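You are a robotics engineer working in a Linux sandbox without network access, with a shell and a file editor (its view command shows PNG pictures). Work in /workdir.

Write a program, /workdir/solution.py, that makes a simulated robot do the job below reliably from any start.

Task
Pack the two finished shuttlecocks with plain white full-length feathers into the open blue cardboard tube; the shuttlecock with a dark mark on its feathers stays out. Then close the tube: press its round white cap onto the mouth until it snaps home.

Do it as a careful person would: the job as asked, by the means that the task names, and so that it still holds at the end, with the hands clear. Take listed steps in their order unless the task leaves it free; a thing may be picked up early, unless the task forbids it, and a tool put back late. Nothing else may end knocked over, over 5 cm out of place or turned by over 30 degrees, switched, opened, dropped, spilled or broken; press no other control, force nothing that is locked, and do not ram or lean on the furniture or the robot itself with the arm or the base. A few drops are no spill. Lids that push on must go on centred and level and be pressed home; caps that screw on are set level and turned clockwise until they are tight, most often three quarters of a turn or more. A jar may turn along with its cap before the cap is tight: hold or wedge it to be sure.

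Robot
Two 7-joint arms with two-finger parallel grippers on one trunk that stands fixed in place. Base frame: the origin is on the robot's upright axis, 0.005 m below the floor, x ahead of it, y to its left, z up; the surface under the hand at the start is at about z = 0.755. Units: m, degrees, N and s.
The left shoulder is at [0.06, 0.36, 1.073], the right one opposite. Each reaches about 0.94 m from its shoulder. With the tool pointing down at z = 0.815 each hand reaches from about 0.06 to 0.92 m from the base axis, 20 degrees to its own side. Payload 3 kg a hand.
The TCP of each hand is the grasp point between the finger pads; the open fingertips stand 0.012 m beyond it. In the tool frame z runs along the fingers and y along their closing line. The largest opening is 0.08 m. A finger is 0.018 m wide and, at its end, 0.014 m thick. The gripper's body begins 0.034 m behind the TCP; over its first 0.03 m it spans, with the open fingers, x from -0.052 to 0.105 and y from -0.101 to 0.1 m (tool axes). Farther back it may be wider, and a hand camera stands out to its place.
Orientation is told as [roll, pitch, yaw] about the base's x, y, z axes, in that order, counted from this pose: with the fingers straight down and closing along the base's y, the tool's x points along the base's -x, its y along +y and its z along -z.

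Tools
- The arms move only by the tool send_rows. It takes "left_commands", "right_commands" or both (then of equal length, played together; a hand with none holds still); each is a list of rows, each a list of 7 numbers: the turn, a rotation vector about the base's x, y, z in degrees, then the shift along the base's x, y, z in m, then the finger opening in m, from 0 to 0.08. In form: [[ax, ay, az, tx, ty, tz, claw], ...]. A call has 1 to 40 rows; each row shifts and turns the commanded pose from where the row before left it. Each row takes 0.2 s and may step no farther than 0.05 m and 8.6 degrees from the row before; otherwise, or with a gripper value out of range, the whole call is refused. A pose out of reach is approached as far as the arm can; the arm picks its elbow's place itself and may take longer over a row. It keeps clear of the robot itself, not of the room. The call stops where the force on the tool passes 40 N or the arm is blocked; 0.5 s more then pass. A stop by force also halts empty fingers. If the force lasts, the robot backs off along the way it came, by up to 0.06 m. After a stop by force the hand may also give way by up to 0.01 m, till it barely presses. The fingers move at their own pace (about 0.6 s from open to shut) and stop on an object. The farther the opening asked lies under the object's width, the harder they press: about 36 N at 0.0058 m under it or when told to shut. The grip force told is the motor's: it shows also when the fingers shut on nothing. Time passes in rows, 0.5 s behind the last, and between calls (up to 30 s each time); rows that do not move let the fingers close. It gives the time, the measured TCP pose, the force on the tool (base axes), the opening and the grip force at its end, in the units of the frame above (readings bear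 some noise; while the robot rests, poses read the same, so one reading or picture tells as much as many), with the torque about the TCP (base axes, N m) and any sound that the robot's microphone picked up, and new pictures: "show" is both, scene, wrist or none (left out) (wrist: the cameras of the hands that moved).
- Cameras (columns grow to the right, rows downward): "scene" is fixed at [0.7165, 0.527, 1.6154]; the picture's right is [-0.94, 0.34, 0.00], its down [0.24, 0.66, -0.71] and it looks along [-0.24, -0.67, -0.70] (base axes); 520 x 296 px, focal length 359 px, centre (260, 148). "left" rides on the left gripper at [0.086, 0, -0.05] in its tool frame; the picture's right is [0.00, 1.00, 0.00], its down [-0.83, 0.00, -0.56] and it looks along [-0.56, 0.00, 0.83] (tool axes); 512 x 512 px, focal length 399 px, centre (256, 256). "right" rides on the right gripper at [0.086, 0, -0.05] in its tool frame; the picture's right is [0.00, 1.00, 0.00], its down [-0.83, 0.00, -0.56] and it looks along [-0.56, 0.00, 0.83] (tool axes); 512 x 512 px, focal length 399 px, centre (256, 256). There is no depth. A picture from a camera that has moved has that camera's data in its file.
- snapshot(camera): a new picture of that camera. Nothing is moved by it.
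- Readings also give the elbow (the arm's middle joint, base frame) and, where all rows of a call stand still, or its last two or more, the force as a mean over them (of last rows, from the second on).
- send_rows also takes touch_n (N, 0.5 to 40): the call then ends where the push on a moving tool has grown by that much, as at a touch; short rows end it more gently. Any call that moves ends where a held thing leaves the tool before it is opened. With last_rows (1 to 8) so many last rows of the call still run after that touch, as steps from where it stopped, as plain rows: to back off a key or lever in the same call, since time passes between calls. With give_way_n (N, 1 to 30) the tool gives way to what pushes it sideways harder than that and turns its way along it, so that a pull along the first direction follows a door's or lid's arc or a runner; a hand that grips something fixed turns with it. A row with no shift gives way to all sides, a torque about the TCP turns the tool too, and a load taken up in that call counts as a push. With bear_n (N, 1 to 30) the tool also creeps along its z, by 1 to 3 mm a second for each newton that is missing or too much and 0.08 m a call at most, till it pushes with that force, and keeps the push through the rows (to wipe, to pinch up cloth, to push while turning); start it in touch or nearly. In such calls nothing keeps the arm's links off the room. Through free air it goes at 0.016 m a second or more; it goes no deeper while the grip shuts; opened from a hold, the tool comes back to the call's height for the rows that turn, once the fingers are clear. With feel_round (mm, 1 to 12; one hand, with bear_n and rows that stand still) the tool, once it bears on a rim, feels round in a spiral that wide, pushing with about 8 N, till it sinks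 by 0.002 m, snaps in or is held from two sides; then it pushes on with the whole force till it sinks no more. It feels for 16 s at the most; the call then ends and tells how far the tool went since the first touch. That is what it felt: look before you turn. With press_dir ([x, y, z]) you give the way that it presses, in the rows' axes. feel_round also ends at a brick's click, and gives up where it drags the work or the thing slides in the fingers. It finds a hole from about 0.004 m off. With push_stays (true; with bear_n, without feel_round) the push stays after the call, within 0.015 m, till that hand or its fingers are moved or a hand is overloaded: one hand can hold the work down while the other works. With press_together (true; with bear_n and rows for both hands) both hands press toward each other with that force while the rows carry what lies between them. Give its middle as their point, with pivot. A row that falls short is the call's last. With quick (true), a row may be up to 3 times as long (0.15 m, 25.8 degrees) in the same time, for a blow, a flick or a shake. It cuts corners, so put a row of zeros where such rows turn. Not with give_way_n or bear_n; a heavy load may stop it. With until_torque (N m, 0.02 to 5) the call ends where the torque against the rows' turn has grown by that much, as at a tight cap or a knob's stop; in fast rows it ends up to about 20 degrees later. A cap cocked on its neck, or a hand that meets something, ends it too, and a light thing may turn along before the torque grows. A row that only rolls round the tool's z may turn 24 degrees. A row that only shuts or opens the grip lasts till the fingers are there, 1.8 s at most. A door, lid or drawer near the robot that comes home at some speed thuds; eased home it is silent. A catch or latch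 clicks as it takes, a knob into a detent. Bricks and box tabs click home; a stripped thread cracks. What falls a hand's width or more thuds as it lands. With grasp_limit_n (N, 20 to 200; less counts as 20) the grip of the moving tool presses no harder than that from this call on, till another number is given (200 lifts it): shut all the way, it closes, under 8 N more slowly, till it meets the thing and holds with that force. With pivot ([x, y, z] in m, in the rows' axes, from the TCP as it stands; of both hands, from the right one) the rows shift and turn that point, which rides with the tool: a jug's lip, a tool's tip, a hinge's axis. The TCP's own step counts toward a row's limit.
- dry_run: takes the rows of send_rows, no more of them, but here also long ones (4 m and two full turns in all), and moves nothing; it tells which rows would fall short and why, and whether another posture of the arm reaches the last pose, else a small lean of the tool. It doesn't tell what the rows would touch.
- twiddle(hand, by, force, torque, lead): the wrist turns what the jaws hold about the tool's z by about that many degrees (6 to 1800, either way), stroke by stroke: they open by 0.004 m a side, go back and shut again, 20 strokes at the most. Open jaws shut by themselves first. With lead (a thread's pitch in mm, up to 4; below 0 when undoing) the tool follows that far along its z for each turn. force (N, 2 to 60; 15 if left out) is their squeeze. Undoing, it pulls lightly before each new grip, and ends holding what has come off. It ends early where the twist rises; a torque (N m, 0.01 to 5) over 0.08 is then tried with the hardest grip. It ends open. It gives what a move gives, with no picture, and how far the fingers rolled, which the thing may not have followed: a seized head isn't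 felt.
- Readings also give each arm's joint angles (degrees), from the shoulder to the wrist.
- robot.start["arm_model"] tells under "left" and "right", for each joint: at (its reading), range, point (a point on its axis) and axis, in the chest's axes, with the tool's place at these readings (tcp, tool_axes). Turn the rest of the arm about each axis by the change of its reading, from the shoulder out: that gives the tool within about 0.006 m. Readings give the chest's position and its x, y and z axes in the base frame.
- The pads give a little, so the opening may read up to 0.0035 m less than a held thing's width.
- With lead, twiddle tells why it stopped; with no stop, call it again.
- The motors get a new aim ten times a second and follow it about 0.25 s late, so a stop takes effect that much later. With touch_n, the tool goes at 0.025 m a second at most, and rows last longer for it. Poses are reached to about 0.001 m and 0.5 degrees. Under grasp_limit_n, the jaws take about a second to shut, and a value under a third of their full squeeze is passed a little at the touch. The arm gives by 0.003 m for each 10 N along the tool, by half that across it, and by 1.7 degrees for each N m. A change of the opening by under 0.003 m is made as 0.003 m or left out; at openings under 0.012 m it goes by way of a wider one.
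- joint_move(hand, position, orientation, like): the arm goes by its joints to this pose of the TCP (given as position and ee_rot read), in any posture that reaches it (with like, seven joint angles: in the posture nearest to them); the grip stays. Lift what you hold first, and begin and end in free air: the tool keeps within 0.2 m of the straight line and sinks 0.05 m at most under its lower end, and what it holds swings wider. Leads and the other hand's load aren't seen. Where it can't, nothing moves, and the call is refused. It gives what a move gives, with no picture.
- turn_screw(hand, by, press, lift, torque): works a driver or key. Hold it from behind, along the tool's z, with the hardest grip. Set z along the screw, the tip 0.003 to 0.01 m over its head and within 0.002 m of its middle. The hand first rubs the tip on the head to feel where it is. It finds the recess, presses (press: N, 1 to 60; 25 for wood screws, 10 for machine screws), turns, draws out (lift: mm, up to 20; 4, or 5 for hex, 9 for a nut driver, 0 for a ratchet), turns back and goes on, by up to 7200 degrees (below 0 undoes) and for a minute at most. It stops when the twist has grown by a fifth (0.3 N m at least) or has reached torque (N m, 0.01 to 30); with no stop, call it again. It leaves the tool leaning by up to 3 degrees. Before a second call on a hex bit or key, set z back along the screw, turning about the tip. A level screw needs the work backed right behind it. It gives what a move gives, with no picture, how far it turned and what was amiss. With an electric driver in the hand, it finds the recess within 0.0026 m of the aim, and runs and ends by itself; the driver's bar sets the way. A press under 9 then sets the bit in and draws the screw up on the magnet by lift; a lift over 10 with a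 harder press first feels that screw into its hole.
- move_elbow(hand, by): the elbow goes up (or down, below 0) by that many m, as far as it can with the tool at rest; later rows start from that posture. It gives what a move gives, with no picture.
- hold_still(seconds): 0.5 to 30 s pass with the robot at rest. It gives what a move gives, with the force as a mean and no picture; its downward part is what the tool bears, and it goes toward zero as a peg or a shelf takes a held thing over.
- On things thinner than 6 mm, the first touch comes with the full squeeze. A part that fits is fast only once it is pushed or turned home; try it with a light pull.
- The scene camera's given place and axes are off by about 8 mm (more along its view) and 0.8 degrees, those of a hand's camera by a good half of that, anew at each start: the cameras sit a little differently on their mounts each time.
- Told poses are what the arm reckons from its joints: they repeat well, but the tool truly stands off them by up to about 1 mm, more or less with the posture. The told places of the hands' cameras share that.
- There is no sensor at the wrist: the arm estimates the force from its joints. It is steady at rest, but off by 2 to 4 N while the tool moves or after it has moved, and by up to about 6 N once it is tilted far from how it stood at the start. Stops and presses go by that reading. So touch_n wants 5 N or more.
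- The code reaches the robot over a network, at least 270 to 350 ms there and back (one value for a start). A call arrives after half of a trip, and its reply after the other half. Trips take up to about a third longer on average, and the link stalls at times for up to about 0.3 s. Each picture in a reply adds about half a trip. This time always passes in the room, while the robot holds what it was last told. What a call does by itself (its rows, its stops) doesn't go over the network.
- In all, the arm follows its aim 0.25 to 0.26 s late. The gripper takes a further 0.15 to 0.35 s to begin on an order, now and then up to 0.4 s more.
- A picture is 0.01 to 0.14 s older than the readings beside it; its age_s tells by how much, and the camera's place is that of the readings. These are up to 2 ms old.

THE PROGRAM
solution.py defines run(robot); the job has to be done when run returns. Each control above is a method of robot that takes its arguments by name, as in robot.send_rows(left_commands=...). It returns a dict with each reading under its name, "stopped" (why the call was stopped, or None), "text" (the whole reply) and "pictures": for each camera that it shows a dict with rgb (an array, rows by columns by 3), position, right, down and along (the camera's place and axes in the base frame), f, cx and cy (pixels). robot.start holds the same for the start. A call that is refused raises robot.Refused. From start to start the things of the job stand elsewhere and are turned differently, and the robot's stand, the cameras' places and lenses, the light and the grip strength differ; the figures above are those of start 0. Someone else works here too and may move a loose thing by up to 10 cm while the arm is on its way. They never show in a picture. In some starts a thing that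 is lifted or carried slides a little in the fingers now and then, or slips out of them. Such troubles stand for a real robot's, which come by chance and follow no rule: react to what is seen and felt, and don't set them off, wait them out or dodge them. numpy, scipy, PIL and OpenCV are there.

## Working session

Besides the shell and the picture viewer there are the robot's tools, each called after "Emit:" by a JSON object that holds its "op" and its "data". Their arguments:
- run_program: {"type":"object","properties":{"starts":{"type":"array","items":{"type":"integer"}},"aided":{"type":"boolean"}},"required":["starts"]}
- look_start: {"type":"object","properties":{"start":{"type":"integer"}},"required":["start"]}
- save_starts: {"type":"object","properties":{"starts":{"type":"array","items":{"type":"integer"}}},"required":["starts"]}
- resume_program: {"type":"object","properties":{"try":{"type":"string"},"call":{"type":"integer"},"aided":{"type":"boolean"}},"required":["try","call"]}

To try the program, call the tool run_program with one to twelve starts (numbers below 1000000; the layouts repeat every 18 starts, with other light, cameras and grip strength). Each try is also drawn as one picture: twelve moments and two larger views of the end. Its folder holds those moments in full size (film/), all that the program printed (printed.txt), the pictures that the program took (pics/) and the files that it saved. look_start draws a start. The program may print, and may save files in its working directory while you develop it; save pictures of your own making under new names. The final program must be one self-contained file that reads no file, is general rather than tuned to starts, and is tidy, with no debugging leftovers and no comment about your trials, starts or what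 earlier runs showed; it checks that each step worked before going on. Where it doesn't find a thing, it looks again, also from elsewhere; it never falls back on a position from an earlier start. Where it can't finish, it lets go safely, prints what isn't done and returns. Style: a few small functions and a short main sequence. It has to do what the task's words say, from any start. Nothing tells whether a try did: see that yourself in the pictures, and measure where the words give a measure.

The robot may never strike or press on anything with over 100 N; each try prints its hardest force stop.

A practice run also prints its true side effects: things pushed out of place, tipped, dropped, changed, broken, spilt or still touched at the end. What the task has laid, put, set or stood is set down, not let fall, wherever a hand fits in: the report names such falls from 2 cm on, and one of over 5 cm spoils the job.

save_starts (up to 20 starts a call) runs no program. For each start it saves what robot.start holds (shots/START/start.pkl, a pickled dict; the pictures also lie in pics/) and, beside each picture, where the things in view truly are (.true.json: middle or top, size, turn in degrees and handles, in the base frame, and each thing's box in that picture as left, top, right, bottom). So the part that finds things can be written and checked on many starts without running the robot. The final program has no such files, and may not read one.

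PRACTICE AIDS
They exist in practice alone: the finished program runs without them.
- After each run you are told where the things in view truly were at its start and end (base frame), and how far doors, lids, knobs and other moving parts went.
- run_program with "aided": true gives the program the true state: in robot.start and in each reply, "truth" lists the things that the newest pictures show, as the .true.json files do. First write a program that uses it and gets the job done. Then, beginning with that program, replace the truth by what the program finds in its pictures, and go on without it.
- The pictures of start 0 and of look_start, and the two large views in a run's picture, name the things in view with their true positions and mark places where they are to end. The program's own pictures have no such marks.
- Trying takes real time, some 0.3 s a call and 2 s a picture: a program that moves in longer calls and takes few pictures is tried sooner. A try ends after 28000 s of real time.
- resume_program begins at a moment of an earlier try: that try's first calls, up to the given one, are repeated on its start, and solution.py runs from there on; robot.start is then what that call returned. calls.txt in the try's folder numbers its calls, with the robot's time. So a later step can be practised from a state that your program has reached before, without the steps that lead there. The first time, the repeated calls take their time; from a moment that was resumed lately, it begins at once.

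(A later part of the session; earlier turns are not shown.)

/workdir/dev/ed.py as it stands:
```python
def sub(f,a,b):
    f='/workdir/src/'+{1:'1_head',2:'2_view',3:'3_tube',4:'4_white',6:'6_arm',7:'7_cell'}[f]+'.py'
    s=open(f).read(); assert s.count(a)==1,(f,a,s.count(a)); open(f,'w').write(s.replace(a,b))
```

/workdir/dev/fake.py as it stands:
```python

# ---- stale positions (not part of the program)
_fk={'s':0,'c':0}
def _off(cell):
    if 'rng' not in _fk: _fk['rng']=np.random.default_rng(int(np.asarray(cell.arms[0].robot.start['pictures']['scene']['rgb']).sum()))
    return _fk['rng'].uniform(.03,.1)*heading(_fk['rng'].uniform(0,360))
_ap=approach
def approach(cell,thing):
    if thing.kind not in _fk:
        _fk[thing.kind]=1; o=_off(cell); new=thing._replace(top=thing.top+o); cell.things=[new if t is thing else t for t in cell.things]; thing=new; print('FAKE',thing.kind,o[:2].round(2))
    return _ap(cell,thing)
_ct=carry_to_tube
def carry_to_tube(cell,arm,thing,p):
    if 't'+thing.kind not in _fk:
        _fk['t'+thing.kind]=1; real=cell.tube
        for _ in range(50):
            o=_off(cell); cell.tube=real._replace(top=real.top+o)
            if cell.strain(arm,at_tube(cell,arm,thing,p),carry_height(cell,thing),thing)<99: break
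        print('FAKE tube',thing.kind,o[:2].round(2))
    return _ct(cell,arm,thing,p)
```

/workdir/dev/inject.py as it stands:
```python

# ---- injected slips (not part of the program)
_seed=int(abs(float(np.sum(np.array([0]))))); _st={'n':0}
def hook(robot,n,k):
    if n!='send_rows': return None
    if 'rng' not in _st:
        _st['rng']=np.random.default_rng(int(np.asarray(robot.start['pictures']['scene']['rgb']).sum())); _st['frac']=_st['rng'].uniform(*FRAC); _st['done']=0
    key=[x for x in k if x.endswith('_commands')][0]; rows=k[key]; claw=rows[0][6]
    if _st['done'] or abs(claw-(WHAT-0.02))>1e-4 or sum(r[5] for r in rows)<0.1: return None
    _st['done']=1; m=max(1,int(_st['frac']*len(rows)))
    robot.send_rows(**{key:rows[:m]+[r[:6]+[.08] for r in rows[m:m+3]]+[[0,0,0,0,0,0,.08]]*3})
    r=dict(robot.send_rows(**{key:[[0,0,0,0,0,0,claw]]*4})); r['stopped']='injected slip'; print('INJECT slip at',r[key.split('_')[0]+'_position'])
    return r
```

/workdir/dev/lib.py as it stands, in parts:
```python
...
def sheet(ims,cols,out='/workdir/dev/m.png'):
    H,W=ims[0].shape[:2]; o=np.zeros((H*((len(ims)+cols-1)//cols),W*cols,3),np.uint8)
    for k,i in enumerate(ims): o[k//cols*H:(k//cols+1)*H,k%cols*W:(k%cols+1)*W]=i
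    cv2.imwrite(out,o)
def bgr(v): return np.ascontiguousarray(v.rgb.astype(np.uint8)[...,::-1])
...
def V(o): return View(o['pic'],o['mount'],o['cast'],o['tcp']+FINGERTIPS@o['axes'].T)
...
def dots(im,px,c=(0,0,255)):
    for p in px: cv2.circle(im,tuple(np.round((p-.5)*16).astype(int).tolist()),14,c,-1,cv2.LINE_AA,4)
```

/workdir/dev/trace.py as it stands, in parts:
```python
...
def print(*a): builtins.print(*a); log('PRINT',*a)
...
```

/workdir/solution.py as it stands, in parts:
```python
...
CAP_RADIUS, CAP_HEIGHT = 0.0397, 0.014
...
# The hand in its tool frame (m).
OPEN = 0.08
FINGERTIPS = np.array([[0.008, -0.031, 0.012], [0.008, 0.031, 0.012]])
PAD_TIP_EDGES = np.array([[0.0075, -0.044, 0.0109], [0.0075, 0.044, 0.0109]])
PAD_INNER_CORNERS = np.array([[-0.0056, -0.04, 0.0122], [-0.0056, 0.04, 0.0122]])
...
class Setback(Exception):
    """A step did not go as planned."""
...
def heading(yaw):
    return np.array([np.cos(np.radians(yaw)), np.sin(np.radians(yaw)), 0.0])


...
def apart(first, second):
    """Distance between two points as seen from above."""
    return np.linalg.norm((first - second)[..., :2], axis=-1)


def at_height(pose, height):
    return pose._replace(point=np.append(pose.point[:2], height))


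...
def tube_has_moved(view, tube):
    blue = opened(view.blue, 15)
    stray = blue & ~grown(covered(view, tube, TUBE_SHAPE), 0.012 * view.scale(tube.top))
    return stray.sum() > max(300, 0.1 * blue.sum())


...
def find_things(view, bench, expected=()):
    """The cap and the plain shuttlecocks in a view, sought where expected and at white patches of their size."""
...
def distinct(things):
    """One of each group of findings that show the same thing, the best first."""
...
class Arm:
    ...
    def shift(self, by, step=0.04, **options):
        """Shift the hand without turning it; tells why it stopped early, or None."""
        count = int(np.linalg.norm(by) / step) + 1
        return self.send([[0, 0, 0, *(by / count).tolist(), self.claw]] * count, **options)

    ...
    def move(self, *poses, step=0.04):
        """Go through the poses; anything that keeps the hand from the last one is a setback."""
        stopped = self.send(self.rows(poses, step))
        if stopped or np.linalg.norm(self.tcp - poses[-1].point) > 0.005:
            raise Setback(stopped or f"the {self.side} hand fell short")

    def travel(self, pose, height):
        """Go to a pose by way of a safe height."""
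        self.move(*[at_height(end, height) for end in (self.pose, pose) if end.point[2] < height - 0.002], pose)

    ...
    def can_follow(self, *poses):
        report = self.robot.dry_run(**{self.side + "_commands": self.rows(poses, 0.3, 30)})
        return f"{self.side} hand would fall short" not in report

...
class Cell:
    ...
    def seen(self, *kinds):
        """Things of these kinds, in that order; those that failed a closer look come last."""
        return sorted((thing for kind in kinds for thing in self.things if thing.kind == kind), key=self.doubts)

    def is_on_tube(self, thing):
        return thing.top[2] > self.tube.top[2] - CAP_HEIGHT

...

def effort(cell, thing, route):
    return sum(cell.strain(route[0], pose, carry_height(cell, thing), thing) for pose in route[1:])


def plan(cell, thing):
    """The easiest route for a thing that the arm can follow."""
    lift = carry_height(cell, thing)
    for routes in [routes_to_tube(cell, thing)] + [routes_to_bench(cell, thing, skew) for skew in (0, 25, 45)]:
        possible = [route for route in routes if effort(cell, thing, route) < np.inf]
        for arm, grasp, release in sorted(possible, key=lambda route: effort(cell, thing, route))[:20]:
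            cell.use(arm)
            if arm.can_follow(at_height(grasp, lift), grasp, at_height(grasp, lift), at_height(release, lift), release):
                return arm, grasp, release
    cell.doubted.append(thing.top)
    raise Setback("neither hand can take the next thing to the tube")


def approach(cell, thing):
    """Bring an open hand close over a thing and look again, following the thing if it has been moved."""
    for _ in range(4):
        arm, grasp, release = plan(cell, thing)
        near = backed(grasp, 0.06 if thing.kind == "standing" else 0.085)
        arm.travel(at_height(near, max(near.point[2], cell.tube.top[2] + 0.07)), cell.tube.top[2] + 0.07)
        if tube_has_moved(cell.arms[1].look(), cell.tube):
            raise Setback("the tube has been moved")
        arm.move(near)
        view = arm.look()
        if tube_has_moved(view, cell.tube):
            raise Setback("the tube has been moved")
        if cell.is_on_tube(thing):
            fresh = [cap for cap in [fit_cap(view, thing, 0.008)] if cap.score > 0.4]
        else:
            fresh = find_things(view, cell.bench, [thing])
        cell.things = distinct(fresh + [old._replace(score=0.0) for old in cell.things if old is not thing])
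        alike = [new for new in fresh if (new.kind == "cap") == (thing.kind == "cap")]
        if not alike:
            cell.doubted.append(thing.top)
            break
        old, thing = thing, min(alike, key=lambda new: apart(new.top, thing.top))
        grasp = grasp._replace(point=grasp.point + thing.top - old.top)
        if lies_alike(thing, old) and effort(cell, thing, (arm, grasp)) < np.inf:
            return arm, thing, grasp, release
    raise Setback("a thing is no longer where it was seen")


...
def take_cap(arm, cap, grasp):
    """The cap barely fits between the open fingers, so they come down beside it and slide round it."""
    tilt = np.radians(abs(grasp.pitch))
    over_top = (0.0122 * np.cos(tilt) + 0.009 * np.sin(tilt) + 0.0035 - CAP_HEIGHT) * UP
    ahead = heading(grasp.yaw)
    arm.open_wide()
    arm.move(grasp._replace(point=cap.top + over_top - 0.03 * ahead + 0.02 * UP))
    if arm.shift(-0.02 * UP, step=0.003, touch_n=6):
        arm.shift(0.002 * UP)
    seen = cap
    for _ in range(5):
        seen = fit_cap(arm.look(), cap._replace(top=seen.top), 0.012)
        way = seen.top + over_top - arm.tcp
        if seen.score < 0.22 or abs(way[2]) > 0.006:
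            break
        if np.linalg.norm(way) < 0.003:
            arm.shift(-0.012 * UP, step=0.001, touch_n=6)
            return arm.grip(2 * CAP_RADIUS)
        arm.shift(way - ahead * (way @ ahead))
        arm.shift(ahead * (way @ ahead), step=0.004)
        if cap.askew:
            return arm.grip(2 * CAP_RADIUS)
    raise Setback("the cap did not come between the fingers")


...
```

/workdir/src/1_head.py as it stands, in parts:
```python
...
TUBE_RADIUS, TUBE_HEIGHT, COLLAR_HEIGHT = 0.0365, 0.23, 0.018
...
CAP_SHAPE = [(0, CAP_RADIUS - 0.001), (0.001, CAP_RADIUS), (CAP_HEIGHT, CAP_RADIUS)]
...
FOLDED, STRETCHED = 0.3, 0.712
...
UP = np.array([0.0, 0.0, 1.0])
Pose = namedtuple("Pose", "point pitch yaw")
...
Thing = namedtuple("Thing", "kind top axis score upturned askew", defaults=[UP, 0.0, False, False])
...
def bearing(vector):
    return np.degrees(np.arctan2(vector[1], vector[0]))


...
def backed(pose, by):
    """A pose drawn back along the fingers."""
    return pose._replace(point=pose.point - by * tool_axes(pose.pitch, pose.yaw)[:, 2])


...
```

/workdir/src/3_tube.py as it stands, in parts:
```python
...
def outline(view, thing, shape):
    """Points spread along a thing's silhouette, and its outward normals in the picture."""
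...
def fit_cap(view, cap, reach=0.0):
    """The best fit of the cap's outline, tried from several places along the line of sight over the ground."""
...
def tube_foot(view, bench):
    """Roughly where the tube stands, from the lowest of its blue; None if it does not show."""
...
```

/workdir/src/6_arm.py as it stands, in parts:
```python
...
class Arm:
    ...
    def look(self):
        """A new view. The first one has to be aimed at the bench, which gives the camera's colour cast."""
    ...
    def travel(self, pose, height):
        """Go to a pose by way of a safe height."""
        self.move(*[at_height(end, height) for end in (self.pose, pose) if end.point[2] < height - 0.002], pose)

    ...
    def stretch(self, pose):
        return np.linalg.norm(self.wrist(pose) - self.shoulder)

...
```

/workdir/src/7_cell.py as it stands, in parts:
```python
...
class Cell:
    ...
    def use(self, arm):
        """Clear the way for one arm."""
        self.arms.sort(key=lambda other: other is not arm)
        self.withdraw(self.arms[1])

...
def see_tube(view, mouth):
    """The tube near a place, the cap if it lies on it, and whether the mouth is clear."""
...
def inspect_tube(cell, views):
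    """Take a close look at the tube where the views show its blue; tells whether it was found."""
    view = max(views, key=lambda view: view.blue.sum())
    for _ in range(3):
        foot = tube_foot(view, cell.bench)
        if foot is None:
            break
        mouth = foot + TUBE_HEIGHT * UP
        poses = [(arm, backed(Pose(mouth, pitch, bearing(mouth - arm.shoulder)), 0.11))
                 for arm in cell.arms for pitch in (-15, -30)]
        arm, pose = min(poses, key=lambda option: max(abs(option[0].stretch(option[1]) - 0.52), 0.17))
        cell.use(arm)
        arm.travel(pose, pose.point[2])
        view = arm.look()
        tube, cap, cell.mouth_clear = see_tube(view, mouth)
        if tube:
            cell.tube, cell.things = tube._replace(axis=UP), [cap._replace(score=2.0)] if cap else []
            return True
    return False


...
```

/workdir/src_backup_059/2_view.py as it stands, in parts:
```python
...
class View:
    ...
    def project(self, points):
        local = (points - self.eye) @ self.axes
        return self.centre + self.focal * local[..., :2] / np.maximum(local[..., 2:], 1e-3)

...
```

```bash
cd /workdir; grep -v '^   [ft]' runs/062_start320/log.txt | grep -B4 -A3 -m1 '40 N\|passed' | sed "s/\[('.*(' cap/cap/" | cut -c1-230;  grep -v '^   [ft]' runs/062_start325/log.txt | grep -B4 -m1 'fell short' | sed "s/\[('.*(' cap/cap/" | cut -c1-200; cd dev && python3 - <<'EOF'
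from ed import sub
sub(7,'''    """Take a close look at the tube where the views show its blue; tells whether it was found."""
    view = max(views, key=lambda view: view.blue.sum())
    for _ in range(3):
        foot = tube_foot(view, cell.bench)
        if foot is None:
            break
        mouth = foot + TUBE_HEIGHT * UP
        poses = [(arm, backed(Pose(mouth, pitch, bearing(mouth - arm.shoulder)), 0.11))
                 for arm in cell.arms for pitch in (-15, -30)]
        arm, pose = min(poses, key=lambda option: max(abs(option[0].stretch(option[1]) - 0.52), 0.17))
        cell.use(arm)
        arm.travel(pose, pose.point[2])
        view = arm.look()
        tube, cap, cell.mouth_clear = see_tube(view, mouth)
''','''    """Look closely at the tube where the views show it, from several sides if need be; tells whether it was found."""
    foot = tube_foot(max(views, key=lambda view: view.blue.sum()), cell.bench)
    if foot is None:
        return False
    mouth = foot + TUBE_HEIGHT * UP
    for aside in (0, 60, -60):
        poses = [(arm, backed(Pose(mouth, pitch, bearing(mouth - arm.shoulder) + aside), 0.11))
                 for arm in cell.arms for pitch in (-15, -30)]
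        arm, pose = min(poses, key=lambda option: max(abs(option[0].stretch(option[1]) - 0.52), 0.17))
        if aside and arm.stretch(pose) > STRETCHED:
            continue
        cell.use(arm)
        arm.travel(pose, pose.point[2])
        tube, cap, cell.mouth_clear = see_tube(arm.look(), mouth)
''')
EOF
```

```text
LOOK 17 approach left P([421.4, 489.1, 1199.9],-10,-50) 0.08 cap', [0.568, -0.086, 0.765], 0)]
LOOK 18 approach right P([565.3, -86.9, 855.4],-0,28) 0.08 cap', [0.568, -0.086, 0.765], 0)]
   approach -> [right, <cap [567.0, -85.2, 770.6] ax[0.0, 0.0] 0.98>, P([567.0, -85.2, 770.6],0,28), P([684.5, -19.2, 1001.6],0,19)]
LOOK 19 take_cap right P([540.7, -99.7, 772.3],0,28) 0.08 cap', [0.568, -0.086, 0.765], 0)]
126.8 send_rows ['stopped in row 3 (right hand): the force on the tool passed its limit at 40 N (the readings are from after the stop); the commanded pose is now the measured one']
LOOK 20 take_cap right P([542.9, -98.0, 769.9],0,28) 0.08 cap', [0.568, -0.086, 0.765], 0)]
LOOK 21 take_cap right P([567.9, -85.1, 769.9],0,28) 0.08 cap', [0.568, -0.086, 0.765], 0)]
LOOK 22 take_cap right P([567.6, -84.2, 773.7],0,28) 0.08 cap', [0.567, -0.085, 0.765], 0)]
PRINT INJECT [ 0.0052 -0.002  -0.0143]
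LOOK 24 seat_cap right P([862.8, -15.4, 1042.2],-25,24) 0.0591 cap', [0.863, -0.014, 0.991], 15)]
PRINT Setback: the cap did not go over the rim
162.9 send_rows ['right hand out of reach, approached as far as the arm can: row 2 (row 2: the arm is stretched; short by 0.02 m and 0.0 degrees)']
PRINT Setback: the right hand fell short
```

```bash
cd /workdir; cat > dev/g.py <<'EOF'
from lib import *
from multiprocessing import Pool
def f(d):
    out=[]
    L=pickle.load(open(d+'/views.pkl','rb'))
    for i,o in enumerate(L):
        if o['tag']=='take_cap' and L[i-1]['tag']=='approach':
            c={x['name']:x for x in o['truth']}.get('tube cap')
            if not c or c['tilt']>3: continue
            top=np.array(c['centre'])+.007*UP; y=o['axes'][:,1]; a=np.cross(y,UP)
            g=o['tcp']+.03*a; g[2]-=.002
            s=fit_cap(V(o),Thing('cap',g),0.012)
            out.append((d[-12:],i,round((s.top-top)@a*1e3,1),round((s.top-top)[2]*1e3,1),round(s.score,2)))
    return out
R=sum(Pool(2).map(f,[d for p in('047','058','061','062') for d in sorted(glob.glob(f'/workdir/runs/{p}_*'))]),[])
print(len(R),np.percentile([r[3] for r in R],[0,5,25,50,75,95,100]))
for r in R:
    if abs(r[3])>1.8: print(*r)
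EOF
python3 dev/g.py
```

```text
50 [-1.4  -1.1  -0.35  0.    0.38  1.1   1.5 ]
```

```bash
cd /workdir; cat > dev/g.py <<'EOF'
from lib import *
L=pickle.load(open('/workdir/runs/062_start320/views.pkl','rb'))
ims=[]
top=np.array([.567,-.0852,.7706])
for i in (19,20,21):
    o=L[i]; v=V(o); s=fit_cap(v,Thing('cap',top),0.012); top=s.top; print(s.top*1e3,s.axis,s.score,o['mount']*1e3)
    t=fit_cap(v,Thing('cap',np.array([.568,-.086,.772])),0.012); print('   ',t.top*1e3,t.score)
    im=bgr(v); dots(im,v.project(outline(v,s,CAP_SHAPE)[0])[::2]); ims.append(im[100:480,56:456])
sheet(ims,3)
EOF
python3 dev/g.py
```

```text
[568.61 -84.42 767.87] [0.04 0.08 1.  ] 0.30625 [ 4.3  -6.83  1.97  4.84]
    [568.54 -84.46 767.96] 0.29375
[568.26 -84.7  768.55] [0.04 0.07 1.  ] 0.325 [ 4.28 -6.89  1.82  4.67]
    [568.26 -84.68 768.62] 0.3125
[567.13 -84.92 771.59] [0.   0.01 1.  ] 0.5375 [ 4.28 -6.89  1.82  4.67]
    [567.13 -84.92 771.59] 0.54375
```

View /workdir/dev/m.png

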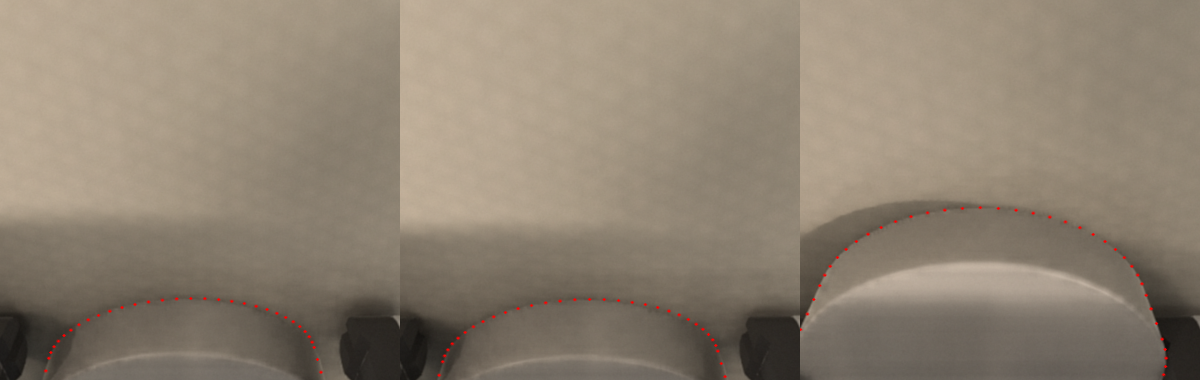

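```bash
cd /workdir; cd dev && python3 - <<'EOF'
from ed import sub
sub(7,'''    if arm.shift(-0.02 * UP, step=0.003, touch_n=6):
        arm.shift(0.002 * UP)
''','''    if arm.shift((-0.02 if cap.askew else -0.035) * UP, step=0.0015, touch_n=6):
        arm.shift(FINGER_GAP * UP)
''')
sub(7,'''0.009 * np.sin(tilt) + 0.0035 - CAP_HEIGHT''','''0.009 * np.sin(tilt) + FINGER_GAP - CAP_HEIGHT''')
sub(7,'''        if seen.score < 0.22 or abs(way[2]) > 0.006:
            break
        if np.linalg.norm(way) < 0.003:
''','''        if seen.score < 0.22 or abs(way[2]) > 0.007:
            break
        if np.linalg.norm(way[:2]) < 0.003:
''')
sub(7,'''        arm.shift(way - ahead * (way @ ahead))
''','''        arm.shift(across * (way @ across))
''')
sub(7,'''    ahead = heading(grasp.yaw)
''','''    ahead, across = heading(grasp.yaw), heading(grasp.yaw + 90)
''')
sub(1,'''OPEN = 0.08
''','''OPEN = 0.08
FINGER_GAP = 0.0035  # kept under fingertips that slide over the bench
''')
EOF
cd ..; cat src/*.py dev/trace.py > solution.py; awk 'length>120 {print FILENAME": "FNR": "length}' src/*.py
```

```text
(no output)
```

Emit:
{"op": "run_program", "data": {"starts": [320,340,341,342,343,344,345,346,347,348,349,350], "aided": true}}

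```text
start 320: the program ran to its end; ended at 176 s after 90 calls; force stops 0; side effects: none; picture: runs/063_start320/film.png
truly, at the start (base frame, m): shuttlecock middle [0.676, 0.133, 0.8], turned 141.0 degrees; shuttlecock tube middle [0.685, -0.02, 0.873], turned -164.0 degrees; shuttlecock middle [0.5, 0.101, 0.8], turned -84.0 degrees
truly, at the end (base frame, m): shuttlecock tube middle [0.685, -0.02, 0.873], turned -164.0 degrees
Done: the plain shuttlecocks are in the tube and the cap has snapped home.

start 340: the program ran to its end; ended at 436 s after 198 calls; force stops 0; side effects: none; picture: runs/063_start340/film.png
truly, at the start (base frame, m): shuttlecock middle [0.75, -0.057, 0.792], turned -13.0 degrees; shuttlecock tube middle [0.84, 0.075, 0.865], turned 97.0 degrees; shuttlecock middle [0.472, 0.165, 0.792], turned 120.0 degrees
truly, at the end (base frame, m): shuttlecock tube middle [0.84, 0.075, 0.865], turned 97.0 degrees
Setback: stopped in row 11 (left hand): the held thing left the tool; the commanded pose is now the measured one
Setback: the cap lay hollow side up and had to be turned over
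Setback: the cap lay hollow side up and had to be turned over
Done: the plain shuttlecocks are in the tube and the cap has snapped home.

start 341: the program ran to its end; ended at 174 s after 85 calls; force stops 0; side effects: none; picture: runs/063_start341/film.png
truly, at the start (base frame, m): shuttlecock middle [0.527, -0.014, 0.786], turned -154.0 degrees; shuttlecock tube middle [0.731, -0.256, 0.858], turned 157.0 degrees; shuttlecock middle [0.64, 0.005, 0.786], turned -137.0 degrees
truly, at the end (base frame, m): shuttlecock tube middle [0.732, -0.256, 0.858], turned 157.0 degrees
Done: the plain shuttlecocks are in the tube and the cap has snapped home.

start 342: the program ran to its end; ended at 177 s after 85 calls; force stops 0; side effects: none; picture: runs/063_start342/film.png
truly, at the start (base frame, m): shuttlecock middle [0.488, 0.161, 0.8], turned -38.0 degrees; shuttlecock tube middle [0.775, -0.131, 0.872], turned 76.0 degrees; shuttlecock middle [0.567, -0.033, 0.8], turned -56.0 degrees
truly, at the end (base frame, m): shuttlecock tube middle [0.776, -0.131, 0.872], turned 76.0 degrees
Done: the plain shuttlecocks are in the tube and the cap has snapped home.

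start 343: the program ran to its end; ended at 192 s after 94 calls; force stops 0; side effects: none; picture: runs/063_start343/film.png
truly, at the start (base frame, m): shuttlecock middle [0.463, 0.105, 0.787], turned 24.0 degrees; shuttlecock tube middle [0.857, -0.013, 0.86], turned -84.0 degrees; shuttlecock middle [0.772, -0.146, 0.787], turned 131.0 degrees
truly, at the end (base frame, m): shuttlecock tube middle [0.857, -0.012, 0.86], turned -84.0 degrees
Done: the plain shuttlecocks are in the tube and the cap has snapped home.

start 344: the program ran to its end; ended at 188 s after 91 calls; force stops 0; side effects: none; picture: runs/063_start344/film.png
truly, at the start (base frame, m): shuttlecock middle [0.43, 0.256, 0.783], turned 131.0 degrees; shuttlecock tube middle [0.578, 0.183, 0.856], turned -19.0 degrees; shuttlecock middle [0.448, 0.06, 0.783], turned 173.0 degrees; tube cap middle [0.516, -0.045, 0.748], turned -86.0 degrees
truly, at the end (base frame, m): shuttlecock tube middle [0.579, 0.183, 0.856], turned -19.0 degrees; tube cap middle [0.579, 0.183, 0.967], turned -74.0 degrees
Done: the plain shuttlecocks are in the tube and the cap has snapped home.

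start 345: the program ran to its end; ended at 177 s after 89 calls; force stops 0; side effects: none; picture: runs/063_start345/film.png
truly, at the start (base frame, m): shuttlecock middle [0.483, 0.223, 0.783], turned -126.0 degrees; shuttlecock tube middle [0.656, -0.078, 0.856], turned -131.0 degrees; shuttlecock middle [0.496, 0.063, 0.783], turned -26.0 degrees
truly, at the end (base frame, m): shuttlecock tube middle [0.657, -0.077, 0.856], turned -131.0 degrees
Done: the plain shuttlecocks are in the tube and the cap has snapped home.

start 346: the program ran to its end; ended at 173 s after 91 calls; force stops 0; side effects: none; picture: runs/063_start346/film.png
truly, at the start (base frame, m): shuttlecock middle [0.598, 0.12, 0.793], turned 12.0 degrees; shuttlecock tube middle [0.644, -0.099, 0.865], turned 175.0 degrees; shuttlecock middle [0.517, 0.024, 0.793], turned -101.0 degrees
truly, at the end (base frame, m): shuttlecock tube middle [0.644, -0.098, 0.865], turned 175.0 degrees; feather middle [0.533, -0.435, 0.768], turned 171.0 degrees
Done: the plain shuttlecocks are in the tube and the cap has snapped home.

start 347: the program ran to its end; ended at 221 s after 99 calls; force stops 0; side effects: none; picture: runs/063_start347/film.png
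truly, at the start (base frame, m): shuttlecock middle [0.53, 0.206, 0.783], turned -69.0 degrees; shuttlecock tube middle [0.754, -0.218, 0.856], turned 20.0 degrees; shuttlecock middle [0.455, -0.095, 0.783], turned -147.0 degrees
truly, at the end (base frame, m): shuttlecock tube middle [0.755, -0.218, 0.856], turned 20.0 degrees
Done: the plain shuttlecocks are in the tube and the cap has snapped home.

start 348: the program ran to its end; ended at 171 s after 85 calls; force stops 0; side effects: none; picture: runs/063_start348/film.png
truly, at the start (base frame, m): shuttlecock middle [0.699, 0.107, 0.8], turned -1.0 degrees; shuttlecock tube middle [0.796, -0.057, 0.872], turned -74.0 degrees; shuttlecock middle [0.512, -0.083, 0.8], turned 140.0 degrees
truly, at the end (base frame, m): shuttlecock tube middle [0.797, -0.057, 0.872], turned -74.0 degrees
Done: the plain shuttlecocks are in the tube and the cap has snapped home.

start 349: the program ran to its end; ended at 183 s after 88 calls; force stops 0; side effects: none; picture: runs/063_start349/film.png
truly, at the start (base frame, m): shuttlecock middle [0.436, 0.275, 0.795], turned 155.0 degrees; shuttlecock tube middle [0.622, 0.153, 0.868], turned -113.0 degrees; shuttlecock middle [0.434, 0.036, 0.795], turned 52.0 degrees
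truly, at the end (base frame, m): shuttlecock tube middle [0.622, 0.153, 0.868], turned -113.0 degrees
Done: the plain shuttlecocks are in the tube and the cap has snapped home.

start 350: the program ran to its end; ended at 197 s after 89 calls; force stops 0; side effects: none; picture: runs/063_start350/film.png
truly, at the start (base frame, m): shuttlecock middle [0.537, 0.093, 0.786], turned -155.0 degrees; shuttlecock tube middle [0.774, 0.032, 0.859], turned -48.0 degrees; shuttlecock middle [0.63, 0.125, 0.786], turned 177.0 degrees
truly, at the end (base frame, m): shuttlecock tube middle [0.775, 0.032, 0.859], turned -48.0 degrees
Done: the plain shuttlecocks are in the tube and the cap has snapped home.
```

```bash
cd /workdir; cat > dev/chk.py <<'EOF'
import sys
from lib import *
for d in sorted(glob.glob('/workdir/'+sys.argv[1])):
    L=pickle.load(open(d+'/views.pkl','rb')); J=pickle.load(open(d+'/joints.pkl','rb'))
    tube=[x for o in L for x in o['truth'] if x['name']=='shuttlecock tube'][-1]; c=np.array(tube['centre']); bench=c[2]-.115
    sh=[[x for x in o['truth'] if x['name']=='shuttlecock'] for o in L]; sh=[s for s in sh if len(s)==2][-1]
    cap=[x for o in L for x in o['truth'] if x['name']=='tube cap'][-1]
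    gaps=[round((o['tcp'][2]-bench-0.0122*abs(o['axes'][2,2])-.009*abs(o['axes'][2,0]))*1e3,1).item() for o in L if o['tag']=='take_cap']
    print(d[-4:],[((np.array(s['centre'])-c)*1e3).round().astype(int).tolist()+[s['tilt']] for s in sh],((cap['centre']-c)*1e3).round(),cap['tilt'],'gaps',gaps,'seat',sum(o['tag']=='seat_cap' for o in L))
EOF
python3 dev/chk.py 'runs/063_*';  grep -v '^   [ft]' runs/063_start340/log.txt | grep -B4 -A3 -m1 'turned over' | sed "s/\[('.*(' cap/cap/" | cut -c1-160
```

```text
t320 [[-2, 1, -44, 4], [-3, 3, -69, 5]] [  0.   0. 111.] 0 gaps [2.9, 3.4] seat 5
t340 [[-2, 0, -44, 3], [-2, -1, -69, 3]] [  0.   0. 111.] 0 gaps [2.6, 2.9, 2.0, 2.9, 2.9, 2.7, 2.5, 2.8] seat 7
t341 [[-6, -4, -68, 9], [-4, -3, -43, 7]] [  0.   0. 111.] 0 gaps [3.6, 3.9] seat 3
t342 [[4, -1, -68, 5], [3, -1, -43, 5]] [  0.   0. 112.] 0 gaps [3.5, 3.4] seat 3
t343 [[-2, -1, -68, 2], [-1, -1, -43, 2]] [  0.   0. 111.] 0 gaps [3.2, 3.2, 3.0] seat 6
t344 [[-5, 1, -69, 5], [-3, 1, -44, 5]] [  0.   0. 111.] 0 gaps [4.4, 4.3] seat 4
t345 [[1, 0, -43, 2], [0, 2, -68, 3]] [  0.   0. 111.] 0 gaps [3.6, 3.1] seat 4
t346 [[1, 1, -43, 2], [1, 0, -68, 1]] [  0.   0. 111.] 0 gaps [4.3, 4.5] seat 6
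t347 [[-1, 1, -44, 2], [-3, 2, -69, 3]] [  0.   0. 111.] 0 gaps [3.2, 3.5] seat 7
t348 [[-1, -1, -43, 2], [-2, -2, -68, 3]] [  0.   0. 111.] 0 gaps [3.3, 3.7] seat 3
t349 [[0, 0, -44, 0], [0, 0, -69, 0]] [  0.   0. 111.] 0 gaps [3.0, 3.7] seat 4
t350 [[-2, 4, -69, 6], [-2, 3, -44, 5]] [  0.   0. 111.] 0 gaps [2.8, 3.2] seat 4
LOOK 28 take_cap left P([613.4, -91.5, 766.9],-25,-29) 0.08 []
LOOK 29 take_cap left P([641.1, -106.2, 767.8],-25,-29) 0.08 cap', [0.64, -0.107, 0.757], 180)]
214.8 send_rows ["stopped in row 10 (left hand): the force on the tool changed by as much as was asked; the commanded pose now lies on the row's line, as far al
226.5 send_rows ["stopped in row 10 (left hand): the force on the tool changed by as much as was asked; the commanded pose now lies on the row's line, as far al
PRINT Setback: the cap lay hollow side up and had to be turned over
LOOK 30 survey left P([500.1, 130.3, 1219.0],12,0) 0.08 [('cock', [0.838, 0.075, 0.821], 3), ('tube', [0.84, 0.075, 0.865], 0), ('cock', [0.837, 0.075, 0.796], 
LOOK 31 survey right P([499.2, -130.1, 1220.1],12,-0) 0.08 [('cock', [0.838, 0.075, 0.821], 3), ('tube', [0.84, 0.075, 0.865], 0), ('cock', [0.837, 0.075, 0.796
LOOK 32 inspect_tube right P([799.6, 57.3, 1075.1],-30,30) 0.08 [('cock', [0.838, 0.075, 0.821], 3), ('tube', [0.84, 0.075, 0.865], 0), ('cock', [0.837, 0.075, 
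```

```bash
cd /workdir; cat src/*.py dev/trace.py dev/fake.py dev/inject.py > solution.py; echo "WHAT=0.0794; FRAC=(0.3,0.85)" >> solution.py
```

```text
(no output)
```

Emit:
{"op": "run_program", "data": {"starts": [351,352,353,354,355,356,357,358], "aided": true}}

```text
start 351: the program ran to its end; ended at 194 s after 95 calls; force stops 0; side effects: none; picture: runs/064_start351/film.png
truly, at the start (base frame, m): shuttlecock middle [0.412, 0.118, 0.801], turned 152.0 degrees; shuttlecock tube middle [0.821, 0.02, 0.874], turned -93.0 degrees; shuttlecock middle [0.514, 0.205, 0.801], turned -21.0 degrees
truly, at the end (base frame, m): shuttlecock middle [0.455, 0.151, 0.78], turned 132.0 degrees; shuttlecock tube middle [0.821, 0.02, 0.874], turned -93.0 degrees; feather middle [0.553, -0.424, 0.777], turned 177.0 degrees; feather middle [0.524, -0.414, 0.77], turned -121.0 degrees; feather middle [0.551, -0.458, 0.77], turned -139.0 degrees
FAKE standing [0.01 0.08]
FAKE tube standing [-0.01  0.04]
FAKE lying [-0.05  0.06]
Setback: a thing is no longer where it was seen
Setback: the right hand fell short
Setback: the right hand fell short
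Setback: the right hand fell short
Setback: the right hand fell short
Setback: the right hand fell short
Setback: the right hand fell short
Setback: the right hand fell short
Setback: the right hand fell short
Setback: the right hand fell short
Not done: 1 of 2 shuttlecocks are packed and the tube is not closed.

start 352: the program ran to its end; ended at 349 s after 167 calls; force stops 0; side effects: none; picture: runs/064_start352/film.png
truly, at the start (base frame, m): shuttlecock middle [0.701, 0.312, 0.785], turned 29.0 degrees; shuttlecock tube middle [0.658, 0.115, 0.858], turned 115.0 degrees; shuttlecock middle [0.693, 0.218, 0.785], turned 95.0 degrees
truly, at the end (base frame, m): shuttlecock tube middle [0.659, 0.115, 0.858], turned 115.0 degrees
FAKE standing [ 0.05 -0.08]
Setback: neither hand can take the next thing to the tube
FAKE tube standing [0.04 0.05]
FAKE cap [-0.09  0.  ]
FAKE tube cap [-0.03  0.09]
INJECT slip at [0.6281, 0.1623, 1.0226]
Setback: injected slip
Setback: the cap lay hollow side up and had to be turned over
Done: the plain shuttlecocks are in the tube and the cap has snapped home.

start 353: the program ran to its end; ended at 313 s after 146 calls; force stops 0; side effects: none; picture: runs/064_start353/film.png
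truly, at the start (base frame, m): shuttlecock middle [0.575, 0.201, 0.798], turned -56.0 degrees; shuttlecock tube middle [0.792, 0.061, 0.87], turned -125.0 degrees; shuttlecock middle [0.446, 0.012, 0.798], turned 171.0 degrees
truly, at the end (base frame, m): shuttlecock tube middle [0.793, 0.06, 0.87], turned -125.0 degrees; feather middle [0.531, -0.429, 0.773], turned 171.0 degrees; feather middle [0.504, -0.416, 0.766], turned -127.0 degrees; feather middle [0.526, -0.463, 0.766], turned -145.0 degrees; feather middle [0.555, -0.431, 0.774], turned -180.0 degrees; feather middle [0.536, -0.463, 0.767], turned -150.0 degrees
FAKE standing [0.03 0.02]
FAKE tube standing [-0.08  0.02]
FAKE cap [ 0.08 -0.02]
Setback: a thing is no longer where it was seen
FAKE tube cap [-0.08  0.01]
INJECT slip at [0.5054, -0.1117, 1.035]
Setback: injected slip
Done: the plain shuttlecocks are in the tube and the cap has snapped home.

start 354: the program ran to its end; ended at 288 s after 137 calls; force stops 0; side effects: none; picture: runs/064_start354/film.png
truly, at the start (base frame, m): shuttlecock middle [0.648, 0.025, 0.793], turned 66.0 degrees; shuttlecock tube middle [0.71, -0.107, 0.865], turned -30.0 degrees; shuttlecock middle [0.573, -0.08, 0.793], turned 63.0 degrees
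truly, at the end (base frame, m): shuttlecock tube middle [0.71, -0.106, 0.865], turned -30.0 degrees; feather middle [0.541, -0.492, 0.768], turned 168.0 degrees; feather middle [0.514, -0.478, 0.761], turned -129.0 degrees
FAKE standing [-0.03  0.02]
FAKE tube standing [ 0.04 -0.04]
FAKE cap [-0.01  0.06]
FAKE tube cap [0.05 0.02]
INJECT slip at [0.5734, -0.1774, 1.0296]
Setback: injected slip
Done: the plain shuttlecocks are in the tube and the cap has snapped home.

start 355: the program ran to its end; ended at 351 s after 166 calls; force stops 0; side effects: none; picture: runs/064_start355/film.png
truly, at the start (base frame, m): shuttlecock middle [0.489, 0.102, 0.797], turned -60.0 degrees; shuttlecock tube middle [0.606, 0.185, 0.869], turned 69.0 degrees; shuttlecock middle [0.477, 0.217, 0.797], turned 160.0 degrees
truly, at the end (base frame, m): shuttlecock tube middle [0.606, 0.185, 0.869], turned 69.0 degrees; tube cap middle [0.606, 0.185, 0.98], turned 166.0 degrees
FAKE standing [ 0.03 -0.03]
FAKE tube standing [-0.   -0.05]
FAKE cap [0.02 0.03]
FAKE tube cap [-0.03 -0.  ]
INJECT slip at [0.6463, 0.0185, 1.0325]
Setback: injected slip
Setback: the cap lay hollow side up and had to be turned over
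Done: the plain shuttlecocks are in the tube and the cap has snapped home.

start 356: the program ran to its end; ended at 308 s after 151 calls; force stops 0; side effects: none; picture: runs/064_start356/film.png
truly, at the start (base frame, m): shuttlecock middle [0.676, 0.133, 0.796], turned 141.0 degrees; shuttlecock tube middle [0.685, -0.02, 0.868], turned -164.0 degrees; shuttlecock middle [0.5, 0.101, 0.796], turned -84.0 degrees
truly, at the end (base frame, m): shuttlecock tube middle [0.685, -0.02, 0.868], turned -164.0 degrees
FAKE standing [-0.01  0.08]
Setback: a thing is no longer where it was seen
FAKE tube standing [ 0.01 -0.03]
FAKE cap [ 0.09 -0.02]
Setback: a thing is no longer where it was seen
FAKE tube cap [0.01 0.06]
INJECT slip at [0.6716, 0.0155, 1.0333]
Setback: injected slip
Done: the plain shuttlecocks are in the tube and the cap has snapped home.

start 357: the program ran to its end; ended at 324 s after 146 calls; force stops 0; side effects: none; picture: runs/064_start357/film.png
truly, at the start (base frame, m): shuttlecock middle [0.476, 0.322, 0.792], turned 48.0 degrees; shuttlecock tube middle [0.724, 0.038, 0.864], turned -17.0 degrees; shuttlecock middle [0.428, -0.041, 0.792], turned -55.0 degrees
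truly, at the end (base frame, m): shuttlecock tube middle [0.724, 0.039, 0.864], turned -17.0 degrees
FAKE standing [-0.05 -0.07]
Setback: a thing is no longer where it was seen
FAKE tube standing [-0.01 -0.04]
FAKE cap [0.09 0.03]
Setback: a thing is no longer where it was seen
FAKE tube cap [-0.02 -0.07]
INJECT slip at [0.6996, -0.0363, 1.0291]
Setback: injected slip
Done: the plain shuttlecocks are in the tube and the cap has snapped home.

start 358: the program ran to its end; ended at 316 s after 140 calls; force stops 0; side effects: none; picture: runs/064_start358/film.png
truly, at the start (base frame, m): shuttlecock middle [0.75, -0.057, 0.796], turned -13.0 degrees; shuttlecock tube middle [0.84, 0.075, 0.868], turned 97.0 degrees; shuttlecock middle [0.472, 0.165, 0.796], turned 120.0 degrees
truly, at the end (base frame, m): shuttlecock tube middle [0.84, 0.075, 0.868], turned 97.0 degrees; feather middle [0.547, -0.451, 0.772], turned 170.0 degrees
FAKE standing [ 0.04 -0.01]
Setback: a thing is no longer where it was seen
FAKE tube standing [-0.05 -0.04]
FAKE cap [ 0.04 -0.  ]
FAKE tube cap [-0.06  0.02]
INJECT slip at [0.6731, -0.109, 1.0323]
Setback: injected slip
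Done: the plain shuttlecocks are in the tube and the cap has snapped home.
```

```bash
cd /workdir; grep -v '^   [ft]' runs/064_start351/log.txt | sed "s/('tube'[^)]*), //; s/, (' cap.*//" | sed -n '5,15p' | cut -c1-210; echo ...; grep -v '^   [ft]' runs/064_start351/log.txt | sed "s/\[('.*//" | grep -B5 -m2 'fell short' | cut -c1-220
```

```text
   survey -> [<cap [625.3, -102.8, 772.4] ax[0.0, 0.0] 0.96>, <standing [404.3, 114.3, 843.4] ax[0.0, 0.0] 0.95>, <standing [507.7, 202.5, 843.4] ax[0.0, 0.0] 0.88>]
PRINT FAKE standing [0.01 0.08]
None dry_run ['every row is in reach']
   plan -> [right, P([417.9, 189.7, 831.4],-30,37), P([819.9, 21.2, 1003.4],-30,27)]
LOOK 3 approach left P([420.9, 490.2, 1199.7],-10,-50) 0.08 [('cock', [0.412, 0.118, 0.801], 0), ('cock', [0.514, 0.205, 0.801], 0)]
LOOK 4 approach right P([393.6, 171.6, 882.8],-30,37) 0.08 [('cock', [0.412, 0.118, 0.801], 0), ('cock', [0.514, 0.205, 0.801], 0)
None dry_run ['every row is in reach']
   plan -> [right, P([515.3, 208.7, 831.4],-30,41), P([819.9, 21.2, 1003.4],-30,27)]
LOOK 5 approach left P([420.9, 490.2, 1199.7],-10,-50) 0.08 [('cock', [0.412, 0.118, 0.801], 0), ('cock', [0.514, 0.205, 0.801], 0)
LOOK 6 approach right P([493.7, 188.4, 883.3],-30,41) 0.08 [('cock', [0.412, 0.118, 0.801], 0), ('cock', [0.514, 0.205, 0.801], 0)
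   approach -> [right, <standing [514.0, 206.0, 843.4] ax[0.0, 0.0] 1.02>, P([514.0, 206.0, 831.4],-30,41), P([819.9, 21.2, 1003.4],-30,27)]
...
LOOK 18 approach right P([420.2, -489.8, 1199.7],-10,50) 0.08 
LOOK 19 approach left P([497.5, 190.6, 863.4],25,40) 0.08 
None dry_run ['every row is in reach']
   plan -> [right, P([477.4, 160.4, 786.7],24,35), P([820.1, 21.3, 1003.6],-50,27)]
122.4 send_rows ['right hand out of reach, approached as far as the arm can: row 18 (row 18: the arm is stretched; short by 0.019 m and 1.0 degrees)']
PRINT Setback: the right hand fell short
127.5 send_rows ['right hand out of reach, approached as far as the arm can: row 1 (row 1: the arm is stretched; short by 0.018 m and 0.0 degrees)']
PRINT Setback: the right hand fell short
```

```bash
cd /workdir; cd dev && python3 - <<'EOF'
from ed import sub
sub(6,'''    def travel(self, pose, height):
        """Go to a pose by way of a safe height."""
        self.move(*[at_height(end, height) for''','''    def raised(self, pose, height):
        """A pose lifted to at least a height, and drawn in as far as the arm's reach demands."""
        pose = at_height(pose, max(pose.point[2], height))
        inward = heading(bearing(self.shoulder - pose.point))
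        return pose._replace(point=pose.point + 1.1 * max(self.stretch(pose) - STRETCHED, 0) * inward)

    def travel(self, pose, height):
        """Go to a pose by way of a safe height."""
        self.move(*[self.raised(end, height) for''')
sub(7,'''        near = backed(grasp, 0.06 if thing.kind == "standing" else 0.085)
        arm.travel(at_height(near, max(near.point[2], cell.tube.top[2] + 0.07)), cell.tube.top[2] + 0.07)
''','''        near, height = hovering(thing, grasp), cell.tube.top[2] + 0.07
        arm.travel(arm.raised(near, height), height)
''')
sub(7,'''            if arm.can_follow(at_height(grasp, lift), grasp, at_height(grasp, lift), at_height(release, lift), release):
''','''            near = hovering(thing, grasp)
            if arm.can_follow(arm.raised(near, lift), near, grasp, at_height(grasp, lift), at_height(release, lift),
                              release):
''')
sub(7,'''def effort(cell''','''def hovering(thing, grasp):
    """The pose from which the hand has its last look at a thing."""
    return backed(grasp, 0.06 if thing.kind == "standing" else 0.085)


def effort(cell''')
sub(7,'''        view = arm.look()
        if tube_has_moved(view, cell.tube):
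            raise Setback("the tube has been moved")
        if cell.is_on_tube(thing):
            fresh = [cap for cap in [fit_cap(view, thing, 0.008)] if cap.score > 0.4]
        else:
            fresh = find_things(view, cell.bench, [thing])
        cell.things = distinct(fresh + [old._replace(score=0.0) for old in cell.things if old is not thing])
        alike = [new for new in fresh if (new.kind == "cap") == (thing.kind == "cap")]
        if not alike:
            cell.doubted.append(thing.top)
            break
        old, thing = thing, min(alike, key=lambda new: apart(new.top, thing.top))
''','''        old, thing = thing, find_again(cell, look_past_tube(cell, arm), thing)
''')
sub(7,'''        if tube_has_moved(cell.arms[1].look(), cell.tube):
            raise Setback("the tube has been moved")
''','''        look_past_tube(cell, cell.arms[1])
''')
sub(7,'''            return arm, thing, grasp, release
    raise Setback("a thing is no longer where it was seen")''','''            return arm, thing, grasp, release
    raise Setback("a thing was seen somewhere else at every look")''')
sub(7,'''def approach(cell, thing):''','''def look_past_tube(cell, arm):
    """A new view, which has to show that the tube still stands where it did."""
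    view = arm.look()
    if tube_has_moved(view, cell.tube):
        raise Setback("the tube has been moved")
    return view


def find_again(cell, view, thing):
    """A thing as a close view shows it; what else the view shows is noted too."""
    if cell.is_on_tube(thing):
        fresh = [cap for cap in [fit_cap(view, thing, 0.008)] if cap.score > 0.4]
    else:
        fresh = find_things(view, cell.bench, [thing])
    others = [old._replace(score=0.0) for old in cell.things if old is not thing]
    cell.things = distinct(fresh + others)
    alike = [new for new in fresh if (new.kind == "cap") == (thing.kind == "cap")
             and all(np.linalg.norm(new.top - other.top) > 0.03 for other in others)]
    if not alike:
        cell.doubted.append(thing.top)
        raise Setback("a thing is no longer where it was seen")
    return min(alike, key=lambda new: apart(new.top, thing.top))


def approach(cell, thing):''')
EOF
cd ..; awk 'length>120 {print FILENAME": "FNR": "length}' src/*.py; cat src/*.py dev/trace.py dev/fake.py dev/inject.py > solution.py; echo "WHAT=0.063; FRAC=(0.1,0.7)" >> solution.py
```

```text
(no output)
```

Emit:
{"op": "run_program", "data": {"starts": [351,359,360,361,362,363], "aided": true}}

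```text
start 351: the program ran to its end; ended at 401 s after 184 calls; force stops 0; side effects: none; picture: runs/065_start351/film.png
truly, at the start (base frame, m): shuttlecock middle [0.412, 0.118, 0.801], turned 152.0 degrees; shuttlecock tube middle [0.821, 0.02, 0.874], turned -93.0 degrees; shuttlecock middle [0.514, 0.205, 0.801], turned -21.0 degrees
truly, at the end (base frame, m): shuttlecock tube middle [0.821, 0.02, 0.874], turned -93.0 degrees; feather middle [0.553, -0.424, 0.777], turned 177.0 degrees; feather middle [0.524, -0.414, 0.77], turned -121.0 degrees
FAKE standing [0.01 0.08]
Setback: a thing is no longer where it was seen
FAKE tube standing [-0.01  0.04]
INJECT slip at [0.5696, 0.093, 1.0891]
Setback: injected slip
FAKE lying [-0.05  0.06]
Setback: a thing is no longer where it was seen
FAKE tube lying [-0.01  0.05]
FAKE cap [-0.06 -0.04]
FAKE tube cap [-0.04 -0.01]
Setback: stopped in row 9 (left hand): the held thing left the tool; the commanded pose is now the measured one
Done: the plain shuttlecocks are in the tube and the cap has snapped home.

start 359: the program ran to its end; ended at 265 s after 132 calls; force stops 0; side effects: none; picture: runs/065_start359/film.png
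truly, at the start (base frame, m): shuttlecock middle [0.527, -0.014, 0.784], turned -154.0 degrees; shuttlecock tube middle [0.731, -0.256, 0.857], turned 157.0 degrees; shuttlecock middle [0.64, 0.005, 0.784], turned -137.0 degrees; feather middle [0.558, -0.455, 0.749], turned 116.0 degrees; feather middle [0.556, -0.464, 0.751], turned 115.0 degrees; feather middle [0.559, -0.495, 0.756], turned -160.0 degrees; feather middle [0.543, -0.505, 0.759], turned 152.0 degrees; feather middle [0.532, -0.485, 0.753], turned 148.0 degrees; feather middle [0.561, -0.462, 0.746], turned 170.0 degrees; feather middle [0.551, -0.483, 0.753], turned 173.0 degrees; feather middle [0.579, -0.516, 0.758], turned 167.0 degrees; feather middle [0.56, -0.477, 0.749], turned 137.0 degrees; feather middle [0.532, -0.444, 0.744], turned 173.0 degrees; feather middle [0.566, -0.524, 0.761], turned 179.0 degrees; feather middle [0.529, -0.459, 0.744], turned 162.0 degrees; feather middle [0.541, -0.522, 0.76], turned 170.0 degrees
truly, at the end (base frame, m): shuttlecock tube middle [0.732, -0.256, 0.857], turned 157.0 degrees
FAKE standing [-0.03 -0.02]
FAKE tube standing [-0.02  0.04]
INJECT slip at [0.5273, -0.0133, 0.9614]
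Setback: injected slip
FAKE cap [0.01 0.03]
FAKE tube cap [-0.06 -0.03]
Done: the plain shuttlecocks are in the tube and the cap has snapped home.

start 360: the program ran to its end; ended at 310 s after 146 calls; force stops 0; side effects: none; picture: runs/065_start360/film.png
truly, at the start (base frame, m): shuttlecock middle [0.488, 0.161, 0.792], turned -38.0 degrees; shuttlecock tube middle [0.775, -0.131, 0.865], turned 76.0 degrees; shuttlecock middle [0.567, -0.033, 0.792], turned -56.0 degrees
truly, at the end (base frame, m): shuttlecock tube middle [0.776, -0.131, 0.865], turned 76.0 degrees
FAKE standing [-0.03  0.05]
FAKE tube standing [-0.06 -0.03]
INJECT slip at [0.5125, 0.1293, 1.0813]
Setback: injected slip
FAKE lying [-0.07 -0.04]
Setback: a thing is no longer where it was seen
FAKE tube lying [-0.05 -0.  ]
FAKE cap [ 0.08 -0.05]
Setback: a thing is no longer where it was seen
FAKE tube cap [-0.05  0.05]
Done: the plain shuttlecocks are in the tube and the cap has snapped home.

start 361: the program ran to its end; ended at 273 s after 125 calls; force stops 0; side effects: none; picture: runs/065_start361/film.png
truly, at the start (base frame, m): shuttlecock middle [0.463, 0.105, 0.8], turned 24.0 degrees; shuttlecock tube middle [0.857, -0.013, 0.872], turned -84.0 degrees; shuttlecock middle [0.772, -0.146, 0.8], turned 131.0 degrees
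truly, at the end (base frame, m): shuttlecock tube middle [0.857, -0.013, 0.872], turned -84.0 degrees
FAKE standing [0.04 0.03]
FAKE tube standing [-0.06  0.02]
INJECT slip at [0.4646, 0.1071, 1.0507]
Setback: injected slip
FAKE cap [-0.05  0.06]
FAKE tube cap [-0.07  0.03]
Done: the plain shuttlecocks are in the tube and the cap has snapped home.

start 362: the program ran to its end; ended at 276 s after 137 calls; force stops 0; side effects: none; picture: runs/065_start362/film.png
truly, at the start (base frame, m): shuttlecock middle [0.43, 0.256, 0.797], turned 131.0 degrees; shuttlecock tube middle [0.578, 0.183, 0.87], turned -19.0 degrees; shuttlecock middle [0.448, 0.06, 0.797], turned 173.0 degrees; tube cap middle [0.516, -0.045, 0.762], turned -86.0 degrees
truly, at the end (base frame, m): shuttlecock tube middle [0.579, 0.183, 0.87], turned -19.0 degrees; tube cap middle [0.579, 0.183, 0.981], turned -74.0 degrees
FAKE standing [0.01 0.09]
Setback: a thing is no longer where it was seen
FAKE tube standing [ 0.01 -0.04]
INJECT slip at [0.523, 0.1854, 1.0848]
Setback: injected slip
FAKE cap [-0.04 -0.04]
FAKE tube cap [-0.06  0.07]
Done: the plain shuttlecocks are in the tube and the cap has snapped home.

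start 363: the program ran to its end; ended at 238 s after 121 calls; force stops 0; side effects: none; picture: runs/065_start363/film.png
truly, at the start (base frame, m): shuttlecock middle [0.483, 0.223, 0.784], turned -126.0 degrees; shuttlecock tube middle [0.657, -0.078, 0.857], turned -131.0 degrees; shuttlecock middle [0.496, 0.063, 0.784], turned -26.0 degrees
truly, at the end (base frame, m): shuttlecock tube middle [0.657, -0.077, 0.857], turned -131.0 degrees
FAKE standing [0.03 0.02]
FAKE tube standing [0.03 0.06]
INJECT slip at [0.4973, 0.0628, 0.9619]
Setback: injected slip
FAKE cap [-0.06  0.01]
FAKE tube cap [-0.09 -0.03]
Done: the plain shuttlecocks are in the tube and the cap has snapped home.
```

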